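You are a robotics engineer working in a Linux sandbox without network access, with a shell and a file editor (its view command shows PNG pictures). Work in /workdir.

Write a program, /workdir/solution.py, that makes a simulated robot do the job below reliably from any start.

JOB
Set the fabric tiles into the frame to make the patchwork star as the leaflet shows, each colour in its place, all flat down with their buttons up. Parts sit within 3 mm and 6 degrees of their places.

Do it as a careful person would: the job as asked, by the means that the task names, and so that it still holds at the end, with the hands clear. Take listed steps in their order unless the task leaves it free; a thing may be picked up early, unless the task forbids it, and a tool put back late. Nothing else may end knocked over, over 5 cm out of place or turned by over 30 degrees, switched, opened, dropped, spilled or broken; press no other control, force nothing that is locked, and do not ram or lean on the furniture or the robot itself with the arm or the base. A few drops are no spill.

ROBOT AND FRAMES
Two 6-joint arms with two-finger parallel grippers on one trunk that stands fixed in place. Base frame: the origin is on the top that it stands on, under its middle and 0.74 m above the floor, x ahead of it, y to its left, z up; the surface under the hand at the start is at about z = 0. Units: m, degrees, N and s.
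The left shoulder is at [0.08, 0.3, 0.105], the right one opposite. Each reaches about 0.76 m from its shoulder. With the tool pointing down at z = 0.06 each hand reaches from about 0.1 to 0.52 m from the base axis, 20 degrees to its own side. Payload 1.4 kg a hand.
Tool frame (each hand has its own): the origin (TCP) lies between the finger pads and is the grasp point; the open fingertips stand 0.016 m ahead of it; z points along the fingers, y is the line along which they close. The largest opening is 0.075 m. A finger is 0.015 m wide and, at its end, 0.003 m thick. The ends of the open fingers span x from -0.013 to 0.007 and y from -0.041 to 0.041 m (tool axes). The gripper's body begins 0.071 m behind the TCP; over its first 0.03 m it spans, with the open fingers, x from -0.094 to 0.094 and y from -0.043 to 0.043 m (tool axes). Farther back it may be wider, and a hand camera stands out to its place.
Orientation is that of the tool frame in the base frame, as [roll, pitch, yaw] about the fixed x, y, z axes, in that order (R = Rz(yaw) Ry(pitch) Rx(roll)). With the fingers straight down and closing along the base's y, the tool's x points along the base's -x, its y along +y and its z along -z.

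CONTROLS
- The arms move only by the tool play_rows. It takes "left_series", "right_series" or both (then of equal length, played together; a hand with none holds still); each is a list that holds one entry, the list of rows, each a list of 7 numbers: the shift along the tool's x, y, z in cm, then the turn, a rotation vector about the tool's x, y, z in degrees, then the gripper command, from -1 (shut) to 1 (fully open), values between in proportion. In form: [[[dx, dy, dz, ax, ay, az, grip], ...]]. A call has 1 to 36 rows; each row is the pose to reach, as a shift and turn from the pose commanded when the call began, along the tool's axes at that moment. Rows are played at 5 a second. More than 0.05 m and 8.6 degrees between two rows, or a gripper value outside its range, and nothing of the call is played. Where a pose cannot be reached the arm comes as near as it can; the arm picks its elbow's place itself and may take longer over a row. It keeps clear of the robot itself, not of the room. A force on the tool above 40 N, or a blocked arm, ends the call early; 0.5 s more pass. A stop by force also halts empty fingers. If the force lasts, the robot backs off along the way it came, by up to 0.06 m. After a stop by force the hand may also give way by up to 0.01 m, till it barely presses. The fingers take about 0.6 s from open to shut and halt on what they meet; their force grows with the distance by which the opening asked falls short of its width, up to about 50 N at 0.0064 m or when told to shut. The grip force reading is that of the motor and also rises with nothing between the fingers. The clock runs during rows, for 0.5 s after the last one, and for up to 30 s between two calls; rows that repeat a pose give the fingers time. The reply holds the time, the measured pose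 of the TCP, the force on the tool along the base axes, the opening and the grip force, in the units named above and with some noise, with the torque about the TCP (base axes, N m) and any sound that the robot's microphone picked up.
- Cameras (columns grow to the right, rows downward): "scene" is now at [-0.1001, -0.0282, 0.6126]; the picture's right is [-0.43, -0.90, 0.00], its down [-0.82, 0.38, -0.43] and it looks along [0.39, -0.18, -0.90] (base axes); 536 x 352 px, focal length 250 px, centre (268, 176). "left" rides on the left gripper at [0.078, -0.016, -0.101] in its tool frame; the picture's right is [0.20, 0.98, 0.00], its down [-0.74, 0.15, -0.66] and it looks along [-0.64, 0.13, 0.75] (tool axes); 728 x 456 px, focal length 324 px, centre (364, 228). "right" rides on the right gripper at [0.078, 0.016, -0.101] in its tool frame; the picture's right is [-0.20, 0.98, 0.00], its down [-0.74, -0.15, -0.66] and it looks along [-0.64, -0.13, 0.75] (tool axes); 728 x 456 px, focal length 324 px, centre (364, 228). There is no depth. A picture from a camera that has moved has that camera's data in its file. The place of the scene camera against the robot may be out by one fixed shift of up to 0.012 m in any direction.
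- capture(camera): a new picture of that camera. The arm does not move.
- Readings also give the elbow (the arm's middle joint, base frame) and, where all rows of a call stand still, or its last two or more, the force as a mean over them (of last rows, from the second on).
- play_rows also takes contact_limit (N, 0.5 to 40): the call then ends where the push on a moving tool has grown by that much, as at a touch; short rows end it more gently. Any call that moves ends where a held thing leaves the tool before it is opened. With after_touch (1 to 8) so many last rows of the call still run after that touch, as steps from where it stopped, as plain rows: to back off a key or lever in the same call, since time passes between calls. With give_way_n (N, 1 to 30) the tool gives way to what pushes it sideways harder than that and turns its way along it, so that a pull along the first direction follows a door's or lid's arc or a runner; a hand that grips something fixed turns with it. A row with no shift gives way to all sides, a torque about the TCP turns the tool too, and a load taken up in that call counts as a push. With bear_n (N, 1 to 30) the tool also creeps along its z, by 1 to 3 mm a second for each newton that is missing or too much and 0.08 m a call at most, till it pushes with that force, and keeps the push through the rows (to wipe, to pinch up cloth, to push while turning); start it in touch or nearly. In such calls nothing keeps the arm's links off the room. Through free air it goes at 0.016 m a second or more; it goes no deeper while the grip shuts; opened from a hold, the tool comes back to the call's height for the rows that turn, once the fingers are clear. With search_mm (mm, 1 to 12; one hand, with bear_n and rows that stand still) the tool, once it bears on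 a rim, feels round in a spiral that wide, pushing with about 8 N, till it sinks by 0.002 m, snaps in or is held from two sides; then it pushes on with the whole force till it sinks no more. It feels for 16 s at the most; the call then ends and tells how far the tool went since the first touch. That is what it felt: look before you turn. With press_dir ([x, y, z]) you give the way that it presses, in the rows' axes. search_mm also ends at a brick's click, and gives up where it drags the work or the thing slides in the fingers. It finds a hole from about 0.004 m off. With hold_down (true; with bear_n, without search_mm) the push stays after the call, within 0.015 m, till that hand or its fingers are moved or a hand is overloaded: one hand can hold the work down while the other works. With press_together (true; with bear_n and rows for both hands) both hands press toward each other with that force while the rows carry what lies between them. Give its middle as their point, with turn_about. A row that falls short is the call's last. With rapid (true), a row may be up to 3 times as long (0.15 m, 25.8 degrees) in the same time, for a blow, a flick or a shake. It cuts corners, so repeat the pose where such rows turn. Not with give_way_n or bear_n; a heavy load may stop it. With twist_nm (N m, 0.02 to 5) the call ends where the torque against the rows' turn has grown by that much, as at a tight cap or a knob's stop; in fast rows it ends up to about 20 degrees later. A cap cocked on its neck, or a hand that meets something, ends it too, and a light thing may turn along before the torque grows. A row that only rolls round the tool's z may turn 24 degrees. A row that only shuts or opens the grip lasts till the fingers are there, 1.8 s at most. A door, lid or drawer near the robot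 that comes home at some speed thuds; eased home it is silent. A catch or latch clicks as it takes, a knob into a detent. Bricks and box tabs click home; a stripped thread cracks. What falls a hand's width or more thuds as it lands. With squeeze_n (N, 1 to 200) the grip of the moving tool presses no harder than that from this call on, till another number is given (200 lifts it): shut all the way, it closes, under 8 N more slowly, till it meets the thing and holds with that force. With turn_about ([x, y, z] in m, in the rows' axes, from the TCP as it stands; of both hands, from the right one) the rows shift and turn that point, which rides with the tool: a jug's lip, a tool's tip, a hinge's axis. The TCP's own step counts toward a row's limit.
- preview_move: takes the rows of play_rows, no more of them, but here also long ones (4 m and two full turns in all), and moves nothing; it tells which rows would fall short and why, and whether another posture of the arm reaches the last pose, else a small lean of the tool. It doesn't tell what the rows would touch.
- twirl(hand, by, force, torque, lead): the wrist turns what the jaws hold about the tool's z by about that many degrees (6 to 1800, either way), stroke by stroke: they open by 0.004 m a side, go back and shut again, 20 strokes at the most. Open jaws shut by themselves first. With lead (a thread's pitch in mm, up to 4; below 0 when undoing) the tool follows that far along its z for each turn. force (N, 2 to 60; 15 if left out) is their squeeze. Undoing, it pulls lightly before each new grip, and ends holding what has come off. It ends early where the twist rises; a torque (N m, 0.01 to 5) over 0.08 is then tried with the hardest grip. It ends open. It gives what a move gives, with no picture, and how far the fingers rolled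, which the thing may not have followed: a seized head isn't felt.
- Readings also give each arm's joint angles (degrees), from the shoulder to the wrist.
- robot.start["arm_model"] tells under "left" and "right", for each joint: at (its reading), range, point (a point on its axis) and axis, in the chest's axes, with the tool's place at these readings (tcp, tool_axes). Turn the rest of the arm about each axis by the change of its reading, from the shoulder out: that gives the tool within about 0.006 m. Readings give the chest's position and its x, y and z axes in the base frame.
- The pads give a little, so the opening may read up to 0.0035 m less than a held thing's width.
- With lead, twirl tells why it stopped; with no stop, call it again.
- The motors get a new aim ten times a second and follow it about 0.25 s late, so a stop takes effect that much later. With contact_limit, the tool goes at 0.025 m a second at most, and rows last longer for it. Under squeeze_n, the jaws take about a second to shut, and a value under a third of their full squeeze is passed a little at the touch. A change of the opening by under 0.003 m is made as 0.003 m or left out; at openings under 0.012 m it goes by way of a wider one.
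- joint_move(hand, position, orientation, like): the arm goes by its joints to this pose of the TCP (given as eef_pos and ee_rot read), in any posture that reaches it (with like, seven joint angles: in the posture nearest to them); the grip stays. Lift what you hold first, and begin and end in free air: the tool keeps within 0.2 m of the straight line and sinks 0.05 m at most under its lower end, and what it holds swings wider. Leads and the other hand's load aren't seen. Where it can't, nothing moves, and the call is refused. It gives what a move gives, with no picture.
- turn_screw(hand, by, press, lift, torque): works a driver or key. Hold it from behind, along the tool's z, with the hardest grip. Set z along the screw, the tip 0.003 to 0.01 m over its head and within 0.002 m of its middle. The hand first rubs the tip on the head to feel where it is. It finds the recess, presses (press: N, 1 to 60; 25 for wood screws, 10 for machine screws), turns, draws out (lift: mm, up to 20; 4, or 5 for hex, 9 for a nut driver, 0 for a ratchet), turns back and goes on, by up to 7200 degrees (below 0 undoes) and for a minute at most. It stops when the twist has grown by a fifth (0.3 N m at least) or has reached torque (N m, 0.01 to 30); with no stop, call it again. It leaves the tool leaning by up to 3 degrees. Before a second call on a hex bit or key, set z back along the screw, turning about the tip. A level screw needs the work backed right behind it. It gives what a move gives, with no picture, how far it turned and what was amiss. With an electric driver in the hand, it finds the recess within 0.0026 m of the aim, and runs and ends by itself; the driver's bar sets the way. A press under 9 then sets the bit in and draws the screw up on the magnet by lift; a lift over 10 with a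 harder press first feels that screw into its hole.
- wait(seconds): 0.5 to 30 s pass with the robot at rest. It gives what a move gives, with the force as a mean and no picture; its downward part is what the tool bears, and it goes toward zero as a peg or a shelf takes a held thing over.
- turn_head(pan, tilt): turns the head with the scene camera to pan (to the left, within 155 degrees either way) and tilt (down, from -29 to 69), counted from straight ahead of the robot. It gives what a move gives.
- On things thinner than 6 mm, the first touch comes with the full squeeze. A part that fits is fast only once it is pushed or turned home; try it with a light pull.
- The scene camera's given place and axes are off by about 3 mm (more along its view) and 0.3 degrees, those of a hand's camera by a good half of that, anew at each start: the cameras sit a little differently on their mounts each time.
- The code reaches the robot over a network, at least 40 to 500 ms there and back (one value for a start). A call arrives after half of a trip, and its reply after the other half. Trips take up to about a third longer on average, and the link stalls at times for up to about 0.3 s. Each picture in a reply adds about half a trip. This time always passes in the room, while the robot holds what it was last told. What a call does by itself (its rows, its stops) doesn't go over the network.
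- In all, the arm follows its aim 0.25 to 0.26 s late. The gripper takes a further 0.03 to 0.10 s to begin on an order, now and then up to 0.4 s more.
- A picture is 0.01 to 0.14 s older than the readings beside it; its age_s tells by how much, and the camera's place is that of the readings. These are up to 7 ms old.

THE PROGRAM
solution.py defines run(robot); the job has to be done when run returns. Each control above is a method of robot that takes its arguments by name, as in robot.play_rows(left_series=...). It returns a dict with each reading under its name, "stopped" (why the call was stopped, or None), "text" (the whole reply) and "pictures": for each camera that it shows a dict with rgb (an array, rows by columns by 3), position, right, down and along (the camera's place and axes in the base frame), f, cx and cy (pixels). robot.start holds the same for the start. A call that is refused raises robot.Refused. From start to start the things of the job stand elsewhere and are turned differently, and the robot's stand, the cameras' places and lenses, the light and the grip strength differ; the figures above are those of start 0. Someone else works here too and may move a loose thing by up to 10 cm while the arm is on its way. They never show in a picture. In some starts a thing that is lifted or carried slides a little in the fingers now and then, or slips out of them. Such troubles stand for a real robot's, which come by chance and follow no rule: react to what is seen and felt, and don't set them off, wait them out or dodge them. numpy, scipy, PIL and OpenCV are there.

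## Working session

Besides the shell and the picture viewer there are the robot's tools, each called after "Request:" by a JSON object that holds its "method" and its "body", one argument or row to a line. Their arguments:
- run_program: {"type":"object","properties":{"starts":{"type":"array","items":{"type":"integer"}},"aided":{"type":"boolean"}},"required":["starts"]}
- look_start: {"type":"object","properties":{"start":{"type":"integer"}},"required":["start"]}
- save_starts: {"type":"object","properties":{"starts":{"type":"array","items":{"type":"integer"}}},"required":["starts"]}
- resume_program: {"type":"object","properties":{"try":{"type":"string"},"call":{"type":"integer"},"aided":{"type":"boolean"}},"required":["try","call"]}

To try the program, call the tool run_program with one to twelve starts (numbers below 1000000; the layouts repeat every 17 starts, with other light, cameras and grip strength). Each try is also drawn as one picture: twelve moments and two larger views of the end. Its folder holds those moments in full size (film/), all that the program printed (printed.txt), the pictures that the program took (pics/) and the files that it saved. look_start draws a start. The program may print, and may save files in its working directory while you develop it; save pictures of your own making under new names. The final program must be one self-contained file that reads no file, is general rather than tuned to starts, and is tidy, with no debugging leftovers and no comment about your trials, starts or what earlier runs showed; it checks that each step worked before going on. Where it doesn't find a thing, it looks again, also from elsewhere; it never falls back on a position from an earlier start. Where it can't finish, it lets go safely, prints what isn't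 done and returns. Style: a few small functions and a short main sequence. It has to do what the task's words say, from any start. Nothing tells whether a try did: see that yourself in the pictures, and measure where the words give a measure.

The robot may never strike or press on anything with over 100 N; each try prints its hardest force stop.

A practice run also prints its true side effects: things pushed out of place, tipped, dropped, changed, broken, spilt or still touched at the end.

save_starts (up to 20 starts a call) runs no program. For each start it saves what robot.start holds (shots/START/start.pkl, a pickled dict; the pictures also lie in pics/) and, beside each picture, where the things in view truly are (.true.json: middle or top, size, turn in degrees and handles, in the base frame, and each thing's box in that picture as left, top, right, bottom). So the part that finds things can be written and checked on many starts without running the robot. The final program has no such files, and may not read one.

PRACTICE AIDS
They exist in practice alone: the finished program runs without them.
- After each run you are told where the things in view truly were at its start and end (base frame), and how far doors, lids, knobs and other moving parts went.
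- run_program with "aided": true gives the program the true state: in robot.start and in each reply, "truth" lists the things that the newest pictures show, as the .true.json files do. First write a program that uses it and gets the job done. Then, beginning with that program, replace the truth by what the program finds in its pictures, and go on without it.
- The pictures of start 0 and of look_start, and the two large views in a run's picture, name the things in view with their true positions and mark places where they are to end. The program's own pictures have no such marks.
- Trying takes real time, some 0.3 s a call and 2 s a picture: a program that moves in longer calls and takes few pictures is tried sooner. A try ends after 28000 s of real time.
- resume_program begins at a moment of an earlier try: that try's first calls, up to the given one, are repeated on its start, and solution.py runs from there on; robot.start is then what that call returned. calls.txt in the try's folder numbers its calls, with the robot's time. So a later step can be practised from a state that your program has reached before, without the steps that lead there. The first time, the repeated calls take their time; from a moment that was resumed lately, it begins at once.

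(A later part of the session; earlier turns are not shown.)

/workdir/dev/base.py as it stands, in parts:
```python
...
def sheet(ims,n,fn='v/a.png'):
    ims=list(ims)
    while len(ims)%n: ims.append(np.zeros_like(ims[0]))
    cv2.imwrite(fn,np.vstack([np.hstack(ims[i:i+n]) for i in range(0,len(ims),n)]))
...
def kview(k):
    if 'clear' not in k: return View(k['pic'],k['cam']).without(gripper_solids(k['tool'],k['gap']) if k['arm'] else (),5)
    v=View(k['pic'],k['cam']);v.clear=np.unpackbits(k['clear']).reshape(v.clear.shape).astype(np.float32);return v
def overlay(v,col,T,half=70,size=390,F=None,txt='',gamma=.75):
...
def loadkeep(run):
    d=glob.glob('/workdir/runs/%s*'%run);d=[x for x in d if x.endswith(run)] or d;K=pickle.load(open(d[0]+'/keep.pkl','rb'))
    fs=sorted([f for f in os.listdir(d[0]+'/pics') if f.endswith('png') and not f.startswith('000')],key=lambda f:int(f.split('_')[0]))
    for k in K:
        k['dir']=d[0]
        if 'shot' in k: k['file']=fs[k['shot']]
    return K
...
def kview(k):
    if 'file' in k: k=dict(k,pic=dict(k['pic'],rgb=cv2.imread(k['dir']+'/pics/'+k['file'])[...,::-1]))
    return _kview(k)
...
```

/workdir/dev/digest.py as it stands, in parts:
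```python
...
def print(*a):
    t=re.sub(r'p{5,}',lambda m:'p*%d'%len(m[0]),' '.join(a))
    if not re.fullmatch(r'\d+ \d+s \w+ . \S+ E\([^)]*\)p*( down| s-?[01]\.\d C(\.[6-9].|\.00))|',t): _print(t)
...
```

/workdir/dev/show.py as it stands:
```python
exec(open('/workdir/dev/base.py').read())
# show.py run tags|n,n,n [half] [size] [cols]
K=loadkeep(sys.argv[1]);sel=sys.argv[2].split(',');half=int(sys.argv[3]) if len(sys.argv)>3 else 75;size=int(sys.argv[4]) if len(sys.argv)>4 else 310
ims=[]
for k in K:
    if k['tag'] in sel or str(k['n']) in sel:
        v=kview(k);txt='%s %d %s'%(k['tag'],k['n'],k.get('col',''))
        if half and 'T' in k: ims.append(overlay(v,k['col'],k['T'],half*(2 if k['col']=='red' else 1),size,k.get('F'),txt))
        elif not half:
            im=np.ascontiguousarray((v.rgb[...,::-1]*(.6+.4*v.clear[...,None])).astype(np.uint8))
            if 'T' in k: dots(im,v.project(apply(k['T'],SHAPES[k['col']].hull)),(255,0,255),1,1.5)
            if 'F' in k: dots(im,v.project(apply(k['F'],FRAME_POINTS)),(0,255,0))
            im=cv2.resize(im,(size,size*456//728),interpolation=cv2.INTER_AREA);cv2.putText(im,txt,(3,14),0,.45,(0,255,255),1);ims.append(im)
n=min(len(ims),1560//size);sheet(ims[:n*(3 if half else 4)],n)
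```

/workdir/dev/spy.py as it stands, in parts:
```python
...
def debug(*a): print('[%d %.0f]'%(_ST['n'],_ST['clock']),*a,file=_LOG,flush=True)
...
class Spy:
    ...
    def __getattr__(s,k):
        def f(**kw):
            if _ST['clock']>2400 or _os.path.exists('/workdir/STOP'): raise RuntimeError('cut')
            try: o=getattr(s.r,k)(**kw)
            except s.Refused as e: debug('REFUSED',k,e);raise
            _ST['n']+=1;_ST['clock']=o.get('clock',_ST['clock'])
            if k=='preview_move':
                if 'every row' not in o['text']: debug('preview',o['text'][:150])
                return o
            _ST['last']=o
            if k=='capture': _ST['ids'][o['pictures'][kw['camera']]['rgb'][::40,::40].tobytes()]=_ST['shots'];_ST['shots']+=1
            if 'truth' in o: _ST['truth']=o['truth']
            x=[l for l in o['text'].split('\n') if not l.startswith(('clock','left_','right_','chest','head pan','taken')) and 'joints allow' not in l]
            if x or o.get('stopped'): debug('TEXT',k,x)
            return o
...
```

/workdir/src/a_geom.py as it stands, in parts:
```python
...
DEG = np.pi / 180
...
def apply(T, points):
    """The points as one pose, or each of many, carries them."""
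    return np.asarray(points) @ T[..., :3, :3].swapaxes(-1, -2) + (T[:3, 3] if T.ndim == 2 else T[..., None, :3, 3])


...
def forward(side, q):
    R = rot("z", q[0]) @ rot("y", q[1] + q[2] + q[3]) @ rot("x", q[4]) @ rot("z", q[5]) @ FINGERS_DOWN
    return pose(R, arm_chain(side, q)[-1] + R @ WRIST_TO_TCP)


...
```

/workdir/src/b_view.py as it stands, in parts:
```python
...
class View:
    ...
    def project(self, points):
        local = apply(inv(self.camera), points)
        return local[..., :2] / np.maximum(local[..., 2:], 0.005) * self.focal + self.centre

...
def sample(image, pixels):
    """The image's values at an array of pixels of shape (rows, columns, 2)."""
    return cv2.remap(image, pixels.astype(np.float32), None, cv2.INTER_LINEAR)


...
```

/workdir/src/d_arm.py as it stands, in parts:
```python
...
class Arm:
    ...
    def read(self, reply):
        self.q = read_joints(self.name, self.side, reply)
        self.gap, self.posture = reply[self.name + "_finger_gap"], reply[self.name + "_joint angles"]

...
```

```bash
cd /workdir && sed -i "s/'head pan','taken')/'head pan','taken','stops so')/" dev/spy.py && grep -m2 TEXT runs/017_start16/debug.txt | cut -c1-300; awk '$1>="[455" && $1<="[468" && length($1)==4' runs/017_start16/debug.txt | grep -v "stops so far: 1'\]$" | cut -c1-150 | tail -8; grep -h " frame 0\.[0-6]" runs/017_start{4,8,14}/debug.txt | cut -c1-80; awk '$1>="[148" && $1<="[158" && length($1)==4 || $1>="[210" && $1<="[246" && length($1)==4' runs/017_start1/debug.txt | grep -v preview | cut -c1-150
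cat > /tmp/a.py <<'EOF'
exec(open('/workdir/dev/base.py').read())
ims=[]
def top(v,F,z=.022):
    g=np.mgrid[.12:-.12:390j,.12:-.12:390j].transpose(1,2,0);P=np.dstack([g,np.full(g.shape[:2],z)])
    return sample(v.rgb,v.project(apply(F,P)))[...,::-1].astype(np.uint8)
for run in ('017_start4','017_start14'):
    K=loadkeep(run);k=[k for k in K if k['tag'] in('check',)][-2];ims.append(top(kview(k),k['F']))
    y=K[2]['F'][1,3] if 'F' in K[2] else -.2;k=[k for k in K if k['tag']=='scene'][-1];v=kview(k)
    g=np.mgrid[.15:0:390j,-.06:-.23:390j];P=np.dstack([.535+.5*g[0],y+g[1],g[0]]);ims.append(sample(v.rgb,v.project(P))[...,::-1].astype(np.uint8))
sheet(ims,4)
EOF
python3 /tmp/a.py
```

```text
[388 650] TEXT play_rows ['stops so far: 1', 'stopped in row 16 (right hand): the arm was blocked (hand on something outside); the commanded pose is now the measured one']
[389 652] TEXT play_rows ['stops so far: 1']
[459 787] load 0.54 0.37 4 [0.4  0.11 0.23] [-0.04 -4.65 -1.33] 0.0131
[459 787] frame 0.92 of 163 [-0.06  0.08 -0.76  0.01 -0.16  0.05]
[459 787] align [-0.19  0.45  0.81 -0.01  0.17 -0.07] [ 0.39  0.69  0.47 -0.42 -0.37  0.28]
[460 790] touch 23.9 got 15.9 [-0.95  0.23 -8.02  0.07 -0.33 -0.12] [2.3, -2.1, 9.3]
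[460 790] sunk -1.1 vs true [ 0.2 -0.3  0. ] yaw -1 tilt 0/0 F[0.343, 0.084] -89.0
[465 796] frame 0.87 of 168 [-0.53 -0.01 -0.7  -0.05 -0.18  0.19]
[465 796] CHECK 0.77 0.58 34 [ 0.97 -1.83 -0.17 -1.55  0.29  0.38] vs true [-0.5 -0.3  0. ] yaw 0 tilt 0/0 F[0.343, 0.084] -89.0
[468 802] ===== blue right [ 0.26 -0.31  0.02]
[592 1023] frame 0.63 of 99 [-0.54  0.4  -0.96 -0.04 -0.01  0.04]
[594 1026] frame 0.49 of 91 [-0.17  0.31 -0.07  0.09 -0.02  0.05]
[659 1132] frame 0.63 of 95 [-1.21  0.14  0.68  0.16  0.18 -0.14]
[1023 1411] frame 0.69 of 151 [ 1.17  0.12 -0.5  -0.02 -0.02 -0.11]
[22 31] frame 0.03 of 330 [ 0.86  0.25  0.58  0.   -0.13  0.01]
[463 715] frame 0.69 of 185 [ 0.02  0.06  0.07 -0.01 -0.    0.07]
[465 718] frame 0.67 of 181 [-0.17  0.02 -0.03 -0.03  0.03  0.03]
[545 854] frame 0.63 of 186 [ 0.02 -0.01 -0.11  0.    0.04 -0.13]
[561 882] frame 0.65 of 182 [ 0.51 -0.22  0.71  0.06 -0.4   0.16]
[591 924] frame 0.65 of 142 [ 0.52  0.72 -0.14  0.2  -0.03 -0.08]
[593 926] frame 0.65 of 148 [ 0.37  0.33 -0.12  0.1  -0.07 -0.17]
[665 1042] frame 0.61 of 90 [-0.96 -0.07  0.31 -0.12  0.11  0.  ]
[696 1088] frame 0.62 of 80 [ 0.13 -0.22  0.4   0.02 -0.05 -0.05]
[148 226] ===== teal left [0.12 0.51 0.02]
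[151 230] examine ['28 1.00 0.56 1'] vs true [-3.8  3.8  1.4] yaw -0 tilt 2/0
[152 230] grasp -0.0 [ 75.45   5.85  30.62 -37.34   0.7   10.45] 0.054432351773805704
[155 235] refit 0.82 0.50 vs true [-4.   4.2  1.4] yaw -0 tilt 1/0
[155 235] align [-1.59 -0.62  6.68  0.08 -0.14 -0.32] [ 0.15  0.78  0.65 -0.69 -0.47  0.74]
[156 238] touch 22.8 got 14.6 [-0.5   0.52 -8.16 -0.03 -0.05 -0.34] [0.5, 0.7, 10.0]
[158 244] TROUBLE the fingers missed the button
[210 325] ===== teal left [0.16 0.31 0.02]
[213 328] examine ['27 1.00 0.55 0'] vs true [-3.1  3.6 -3.1] yaw -0 tilt 1/0
[216 328] grasp -14.999999999999998 [ 28.15 -14.9   55.57 -26.73  -8.67  31.13] 0.019566207517279114
[219 335] refit 0.98 0.48 vs true [-3.8  4.2 -3.5] yaw -0 tilt 1/0
[219 335] align [-2.19 -0.25  5.84  0.2   0.05 -0.2 ] [ 0.17  0.48  0.57 -0.5  -0.61  0.67]
[221 337] refit 0.98 0.48 vs true [-3.7  4.3 -3.4] yaw -0 tilt 1/0
[221 337] align [ 0.5  -0.19  0.74  0.29  0.11  0.06] [ 0.27  0.34  0.87 -0.68 -0.87  0.47]
[222 340] touch 20.8 got 14.1 [ 1.91  0.51 -6.4   0.25  0.49 -0.9 ] [0.6, 0.8, 10.4]
[224 346] TROUBLE the fingers missed the button
[228 354] ===== teal left [0.16 0.31 0.02]
[231 357] examine ['30 0.96 0.66 0'] vs true [-4.2  1.9 -1.1] yaw -1 tilt 1/0
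[238 357] grasp -20.0 [ 20.42  -6.78  51.41 -24.97  -7.48  23.36] 0.0073331184581406535
[241 364] refit 0.95 0.43 vs true [-3.8  2.8 -1.5] yaw -1 tilt 1/0
[241 364] align [-3.49 -0.94  6.26  0.36  0.18 -0.08] [ 0.23  0.64  0.7  -0.67 -0.82  0.52]
[243 366] refit 0.98 0.45 vs true [-3.4  3.  -2.5] yaw -1 tilt 1/0
[243 366] align [-1.32 -0.47  0.3   0.11  0.07  0.06] [ 0.35  0.8   0.53 -0.63 -0.9   0.42]
[244 370] touch 20.8 got 13.8 [ 4.98 -2.83 -5.7   1.18  1.43 -0.61] [0.8, 0.0, 8.4]
[246 371] TROUBLE the fingers missed the button
```

View /workdir/v/a.png

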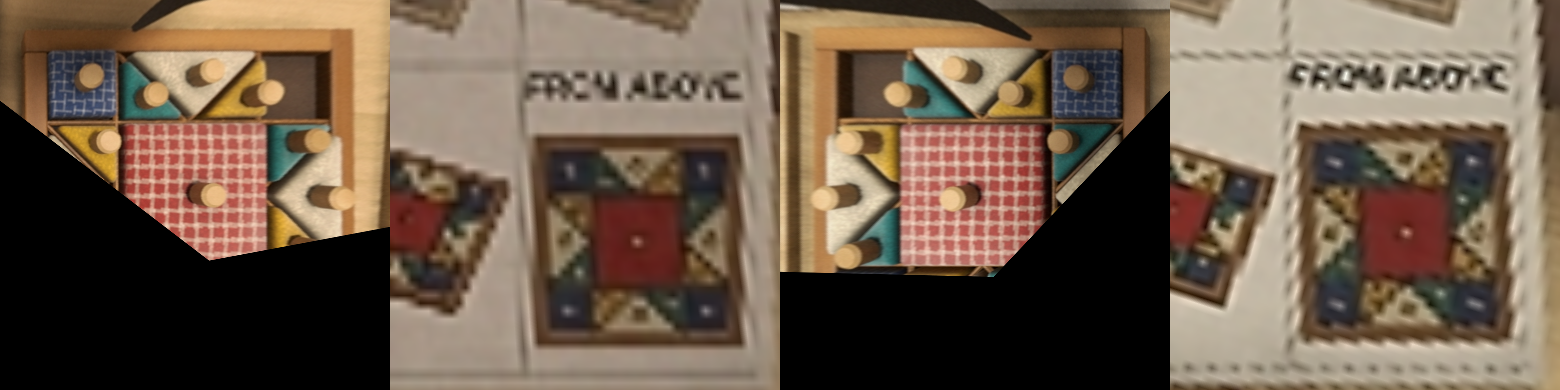

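```bash
cd /workdir; awk '$1>="[380" && $1<="[389" && length($1)==4' runs/017_start16/debug.txt | cut -c1-150; sed -n '157,158p;223,224p' runs/017_start1/calls.txt | cut -c1-300; cat > /tmp/a.py <<'EOF'
exec(open('/workdir/dev/base.py').read())
R={r[0]:r for r in pickle.load(open('runs/017_start16/rec.pkl','rb'))};r=R[388];print(r[4]/DEG,forward(-1,r[4]),r[3][-1]/DEG,forward(-1,r[3][-1])[:3,3])
ims=[]
for run,ns in (('017_start1',(155,158,221,224,246,266,284,323)),('017_start14',(344,373)),('017_start12',(208,)),('017_start8',(900,))):
    for k in loadkeep(run):
        if k['n'] in ns: ims.append(overlay(kview(k),k['col'],k['T'],75,390,None,'%s %d'%(k['tag'],k['n'])))
sheet(ims,4)
EOF
python3 /tmp/a.py
```

```text
[380 633] frame 0.84 of 122 [ 0.07  0.89 -0.36  0.04 -0.02  0.05]
[380 633] CHECK 0.80 0.54 33 [-0.17  0.67 -0.01  0.47 -1.31 -0.02] vs true [0.3 1.5 0. ] yaw -0 tilt 0/0 F[0.343, 0.084] -89.0
[380 633] ===== cream right [ 0.6  -0.46  0.02]
[388 650] TEXT play_rows ['stops so far: 1', 'stopped in row 16 (right hand): the arm was blocked (hand on something outside); the commanded pose is n
[388 650] TROUBLE stopped in row 16 (right hand): the arm was blocked (hand on something outside); the commanded pose is now the measured one
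[389 652] TEXT play_rows ['stops so far: 1']
157 243.8 s play_rows
158 243.9 s capture
223 345.9 s play_rows
224 346.0 s capture
[  3.57  37.67 -24.72 -49.01  -1.03 -49.69] [[-0.56  0.58  0.59  0.61]
 [ 0.73  0.68  0.02 -0.24]
 [-0.39  0.44 -0.81  0.11]
 [ 0.    0.    0.    1.  ]] [ -7.17  37.53 -22.74 -45.7  -31.21 -46.36] [ 0.58 -0.42  0.09]
```

View /workdir/v/a.png

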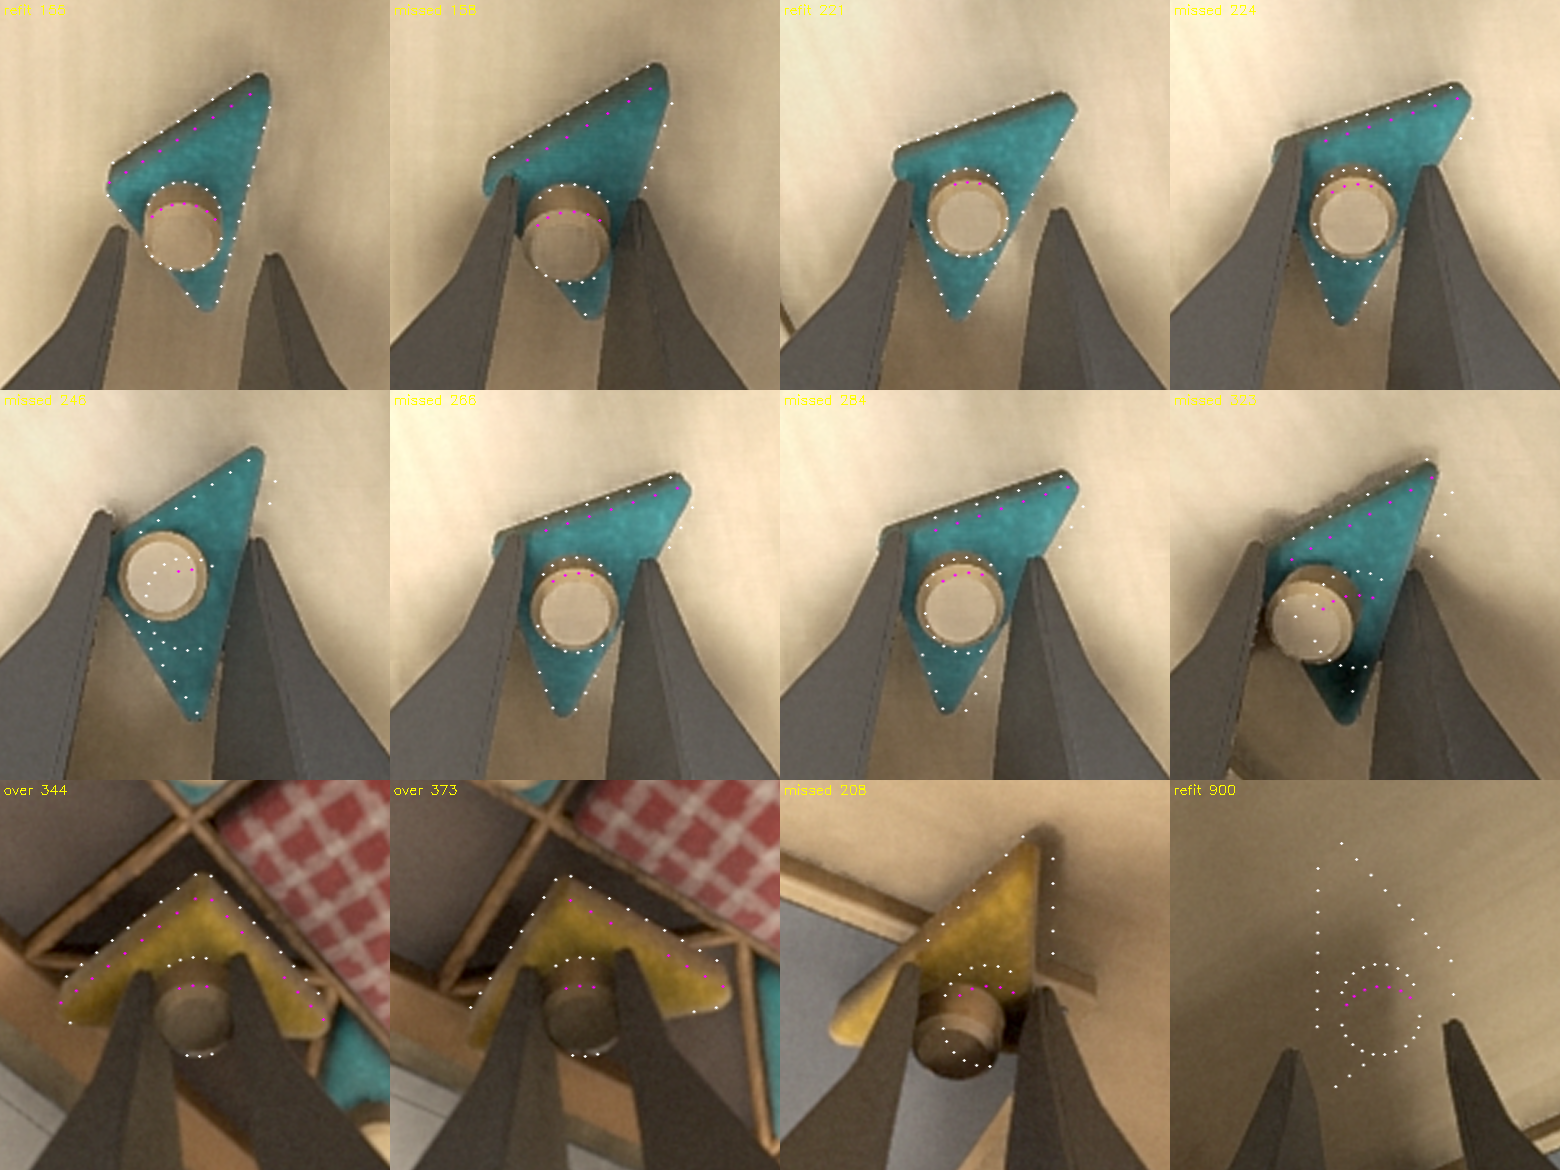

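```bash
cd /workdir && cat > dev/lines.sh <<'EOF'
# lines.sh run from to
awk -v a=$2 -v b=$3 '{n=substr($1,2)+0} n>=a && n<=b' /workdir/runs/$1/debug.txt | sed 's/hand would fall short: //; s/(1 is at the shoulder)//; s/the arm would meet the robot.s//' | cut -c1-${4:-150}
EOF
sh dev/lines.sh 017_start14 207 226 | awk 'NR%3==1'; echo; sh dev/lines.sh 017_start8 134 174 | awk 'NR%5==1'; echo; sh dev/lines.sh 017_start12 318 358 | awk 'NR%5==1'; sh dev/lines.sh 017_start8 717 796 | grep -v align; sh dev/lines.sh 017_start12 798 808
python3 dev/show.py 017_start8 134,723,734,759,790,791 75 390
```

```text
[207 309] preview right row 13, 14, 16, 17 (row 13:  body; short by 0.012 m and 0.0 degrees; another posture of the
[210 309] preview right row 14, 15, 17, 18, 19 (row 14:  body; short by 0.004 m and 0.0 degrees; another posture of
[213 309] preview right row 16, 17, 18, 19, 20, 21, 22 (row 16:  body; short by 0.01 m and 0.0 degrees; no clear po
[216 309] preview right row 16, 17, 18, 19, 20, 21, 22 (row 16:  body; short by 0.01 m and 0.0 degrees; no clear po
[219 309] preview right row 14, 15, 16, 17, 18, 19, 20, 21 (row 14:  body; short by 0.004 m and 0.0 degrees; no cle
[222 309] preview right row 13, 14, 16, 17 (row 13:  body; short by 0.012 m and 0.0 degrees; another posture of the
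[225 309] preview right row 17, 18, 19, 20, 21, 22, 23 (row 17:  body; short by 0.014 m and 0.0 degrees; no clear p

[134 205] examine ['0 0.28 -0.37 2', '3 0.44 0.64 53', '15 0.77 0.82 109'] vs true [ 8.3  1.4 14.3] yaw -2 tilt 110/109
[139 205] preview right row 8, 9, 10, 11, 12, 13, 14, 15, 16, 17, 18 (row 8:  body; short by 0.009 m and 1.0 degree
[144 205] preview right row 8, 9, 10, 11, 12, 13, 14, 15, 16, 17, 18 (row 8:  body; short by 0.009 m and 1.0 degree
[149 205] preview right row 8, 9, 10, 11, 12, 13, 14, 15, 16, 17, 18 (row 8:  body; short by 0.009 m and 1.0 degree
[154 205] preview right row 8, 9, 10, 11, 12, 13, 14, 15, 16, 17, 18 (row 8:  body; short by 0.009 m and 1.0 degree
[159 205] preview right row 8, 9, 10, 11, 12, 13, 14, 15, 16, 17, 18 (row 8:  body; short by 0.009 m and 1.0 degree
[164 205] preview right row 8, 9, 10, 11, 12, 13, 14, 15, 16, 17, 18 (row 8:  body; short by 0.009 m and 1.0 degree
[169 205] preview right row 8, 9, 10, 11, 12, 13, 14, 15, 16, 17, 18 (row 8:  body; short by 0.009 m and 1.0 degree
[174 205] preview right row 8, 9, 10, 11, 12, 13, 14, 15, 16, 17, 18 (row 8:  body; short by 0.009 m and 1.0 degree

[318 529] examine ['0 0.24 0.24 3', '1 0.38 0.11 67', '11 0.67 0.54 89'] vs true [ -98.9 -109.1    2.1] yaw -78 tilt 90/0
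[323 529] preview right row 20, 21, 22, 23, 24, 25, 26, 27, 28, 29, 30, 31, 32 (row 20: joint 6 at its end ; short by 0.003
[328 529] preview right row 20, 21, 22, 23, 24, 25, 26, 27, 28, 29, 30, 31, 32 (row 20: joint 6 at its end ; short by 0.003
[333 529] preview right row 12, 13, 14, 15, 16, 17, 18, 19, 20, 21 (row 12: joint 6 at its end ; short by 0.004 m and 115.0
[338 529] preview right row 12, 13, 14, 15, 16, 17, 18, 19, 20 (row 12: joint 6 at its end ; short by 0.004 m and 120.0 deg
[343 529] preview right row 12, 13, 14, 15, 16, 17, 18, 19, 20, 21 (row 12: joint 6 at its end ; short by 0.004 m and 115.0
[348 529] preview right row 12, 13, 14, 15, 16, 17, 18, 19, 20 (row 12: joint 6 at its end ; short by 0.004 m and 120.0 deg
[353 529] preview right row 12, 13, 14, 15, 16, 17, 18, 19, 20 (row 12: joint 6 at its end ; short by 0.004 m and 120.0 deg
[358 529] preview right row 22, 23, 24, 25, 26, 27, 28, 29, 30, 31, 32, 33, 34 (row 22: joint 6 at its end ; short by 0.004
[717 906] examine ['0 0.24 -0.05 3', '3 0.45 0.58 46', '8 0.64 0.78 104'] vs true [ 7.5  1.8 14.7] yaw 3 tilt 104/109
[718 906] preview right row 11, 12, 13, 14, 15, 16, 17, 18 (row 11:  body; short by 0.012 m and 0.0 degrees; no cle
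[719 906] preview right row 11, 12, 13, 14, 15, 16, 17, 18 (row 11:  body; short by 0.012 m and 0.0 degrees; no cle
[720 906] grasp 79.99999999999999 [ 92.68 -17.76  62.62 -67.18 -22.19 101.12] 0.007002011741117489
[723 917] refit 0.90 0.58 vs true [ 8.6 -0.3 13. ] yaw -0 tilt 107/107
[725 920] refit 0.57 0.49 vs true [ 6.1 -2.6  7.7] yaw -2 tilt 107/99
[727 922] refit 0.09 0.48 vs true [ 6.5 -2.9  7.8] yaw -1 tilt 106/99
[729 924] refit 0.26 0.51 vs true [ 5.6 -0.9  6.4] yaw 0 tilt 105/97
[731 926] refit 0.42 0.49 vs true [ 6.7 -3.3  6.2] yaw 6 tilt 104/103
[732 930] touch 23.0 got 0.7 [ 19.65  -7.93 -15.44   1.23   6.62  -0.42] [-2.9, -3.4, 17.9]
[734 932] load 0.60 0.29 2 [-8.11 -0.79 -0.02] [ 0.   -0.13 -0.42] 0.0091
[734 932] TROUBLE the fingers hold only the button's rim
[739 947] ===== teal right [ 0.17 -0.06  0.02]
[748 960] examine ['0 0.24 -0.23 5', '2 0.40 0.45 57', '18 0.75 0.63 91'] vs true [6.7 1.3 7.5] yaw -2 tilt 91/90
[749 960] preview right row 13, 14, 15, 16, 17, 18, 19 (row 13:  body; short by 0.011 m and 0.0 degrees; no clear p
[750 960] preview right row 13, 14, 15, 16, 17, 18, 19 (row 13:  body; short by 0.011 m and 0.0 degrees; no clear p
[751 960] grasp 65.0 [ 92.81 -14.79  62.01 -69.22 -25.29  95.77] 0.0026238785680794685
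[754 972] refit 0.92 0.64 vs true [5.8 1.5 7.6] yaw -3 tilt 93/90
[756 974] refit 0.88 0.63 vs true [6.5 1.6 7.8] yaw -4 tilt 94/88
[757 977] touch 23.0 got 15.8 [ 4.03 -2.17 -5.9   0.4   1.49 -1.32] [-1.2, -2.3, 7.9]
[759 979] load 0.46 0.66 3 [ 3.48  0.72 -0.  ] [-0.01 -0.44  6.12] 0.0133
[759 979] TROUBLE the fingers hold only the button's rim
[761 981] TEXT play_rows ["right hand out of reach, approached as far as the arm can: row 1 (row 1:  body; short by 0.021 m and 3.0 degrees)"]
[770 1002] ===== teal right [ 0.19 -0.05  0.02]
[779 1015] examine ['0 0.17 -0.25 1', '1 0.38 0.21 34', '17 0.82 0.71 91'] vs true [6.5 2.7 8.4] yaw -3 tilt 92/90
[780 1015] preview right row 11, 12, 13, 15, 16, 17 (row 11:  body; short by 0.008 m and 0.0 degrees; no clear postu
[781 1015] grasp 65.0 [ 92.04 -14.57  61.78 -69.24 -25.22  98.4 ] 0.003136217079202114
[784 1026] refit 0.93 0.63 vs true [6.  1.8 8.2] yaw -4 tilt 93/90
[785 1030] touch 23.0 got 12.7 [ 7.96 -4.61 -7.32  0.82  2.73 -0.77] [-1.9, -2.1, 8.5]
[787 1031] load 0.57 0.57 4 [0.84 0.33 0.01] [ 0.01  0.71 -5.01] 0.0133
[792 1044] set down 12.649972025832895 [ 0.   -0.66  0.05] 30.929480749473324
[795 1054] touch 17.5 got 9.8 [-4.61  0.17 -6.2   0.03  0.1  -0.86] [1.1, 1.1, 11.4]
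[798 884] preview right row 27, 28, 29, 30, 31, 32 (row 27:  body; short by 0.006 m and 0.0 degrees; no clear postu
[799 884] grasp 79.99999999999999 [-71.08   1.03  48.21 -19.13  12.91 -97.86] 0.01349654740657412
[803 904] refit 0.87 0.36 vs true [ -98.7 -108.1    1.8] yaw -77 tilt 89/0
[803 904] align [-1.17  1.69  6.2  -0.06 -0.2  -0.45] [ 0.33  0.77  0.41 -0.64 -0.64  0.75]
[805 906] refit 0.82 0.37 vs true [ -99.  -107.7    1. ] yaw -77 tilt 90/0
[805 906] align [-0.52  0.41  0.33 -0.02  0.28 -0.02] [ 0.28  0.62  0.36 -0.62 -0.67  0.7 ]
[806 910] touch 21.7 got 7.1 [  2.72  -2.3  -14.4   -0.24   0.36  -0.5 ] [-4.4, -9.4, 17.3]
[808 912] load 0.26 0.38 -1 [4.54 0.06 0.  ] [ 0.01 -0.03 -4.81] 0.0099
[808 912] TROUBLE the fingers hold only the button's rim
```

View /workdir/v/a.png

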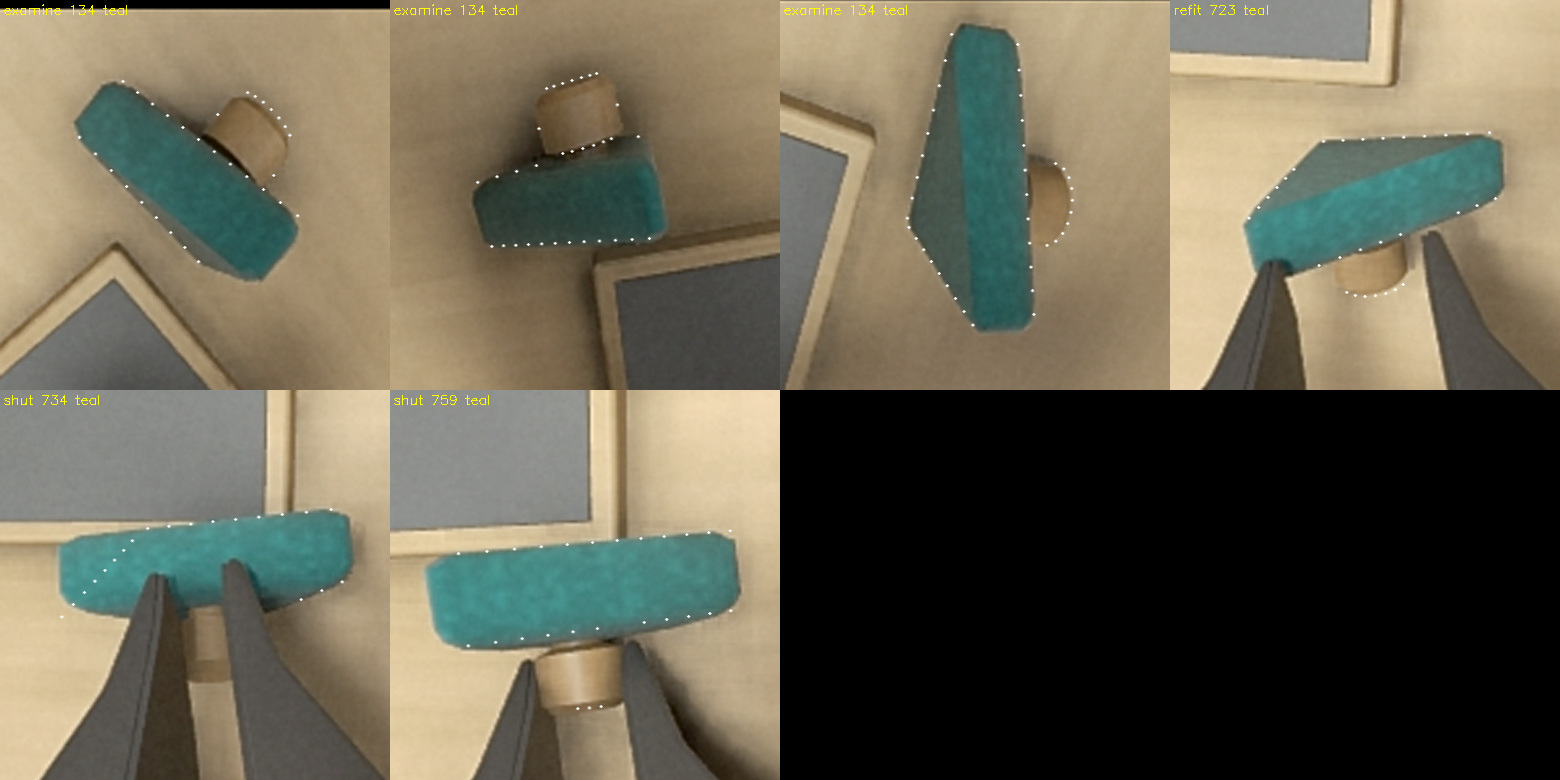

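```bash
cd /workdir && wc -l src/*.py dev/*.py && cat build.sh
```

```text
   107 src/a_geom.py
   241 src/b_view.py
   297 src/c_tile.py
   225 src/d_arm.py
   416 src/e_job.py
    62 dev/base.py
    20 dev/cfit.py
    21 dev/digest.py
    32 dev/e1.py
    17 dev/e2.py
    52 dev/e3.py
    82 dev/e4.py
    57 dev/e5.py
    18 dev/e6.py
    18 dev/e7.py
    21 dev/e8.py
    98 dev/ffit.py
    21 dev/kfit.py
    39 dev/kfit2.py
    99 dev/kin.py
    13 dev/mock.py
    14 dev/show.py
    17 dev/showkeep.py
    51 dev/spy.py
    39 dev/tune.py
  2077 total
cd /workdir && cat src/*.py "$@" dev/spy.py > solution.py
```

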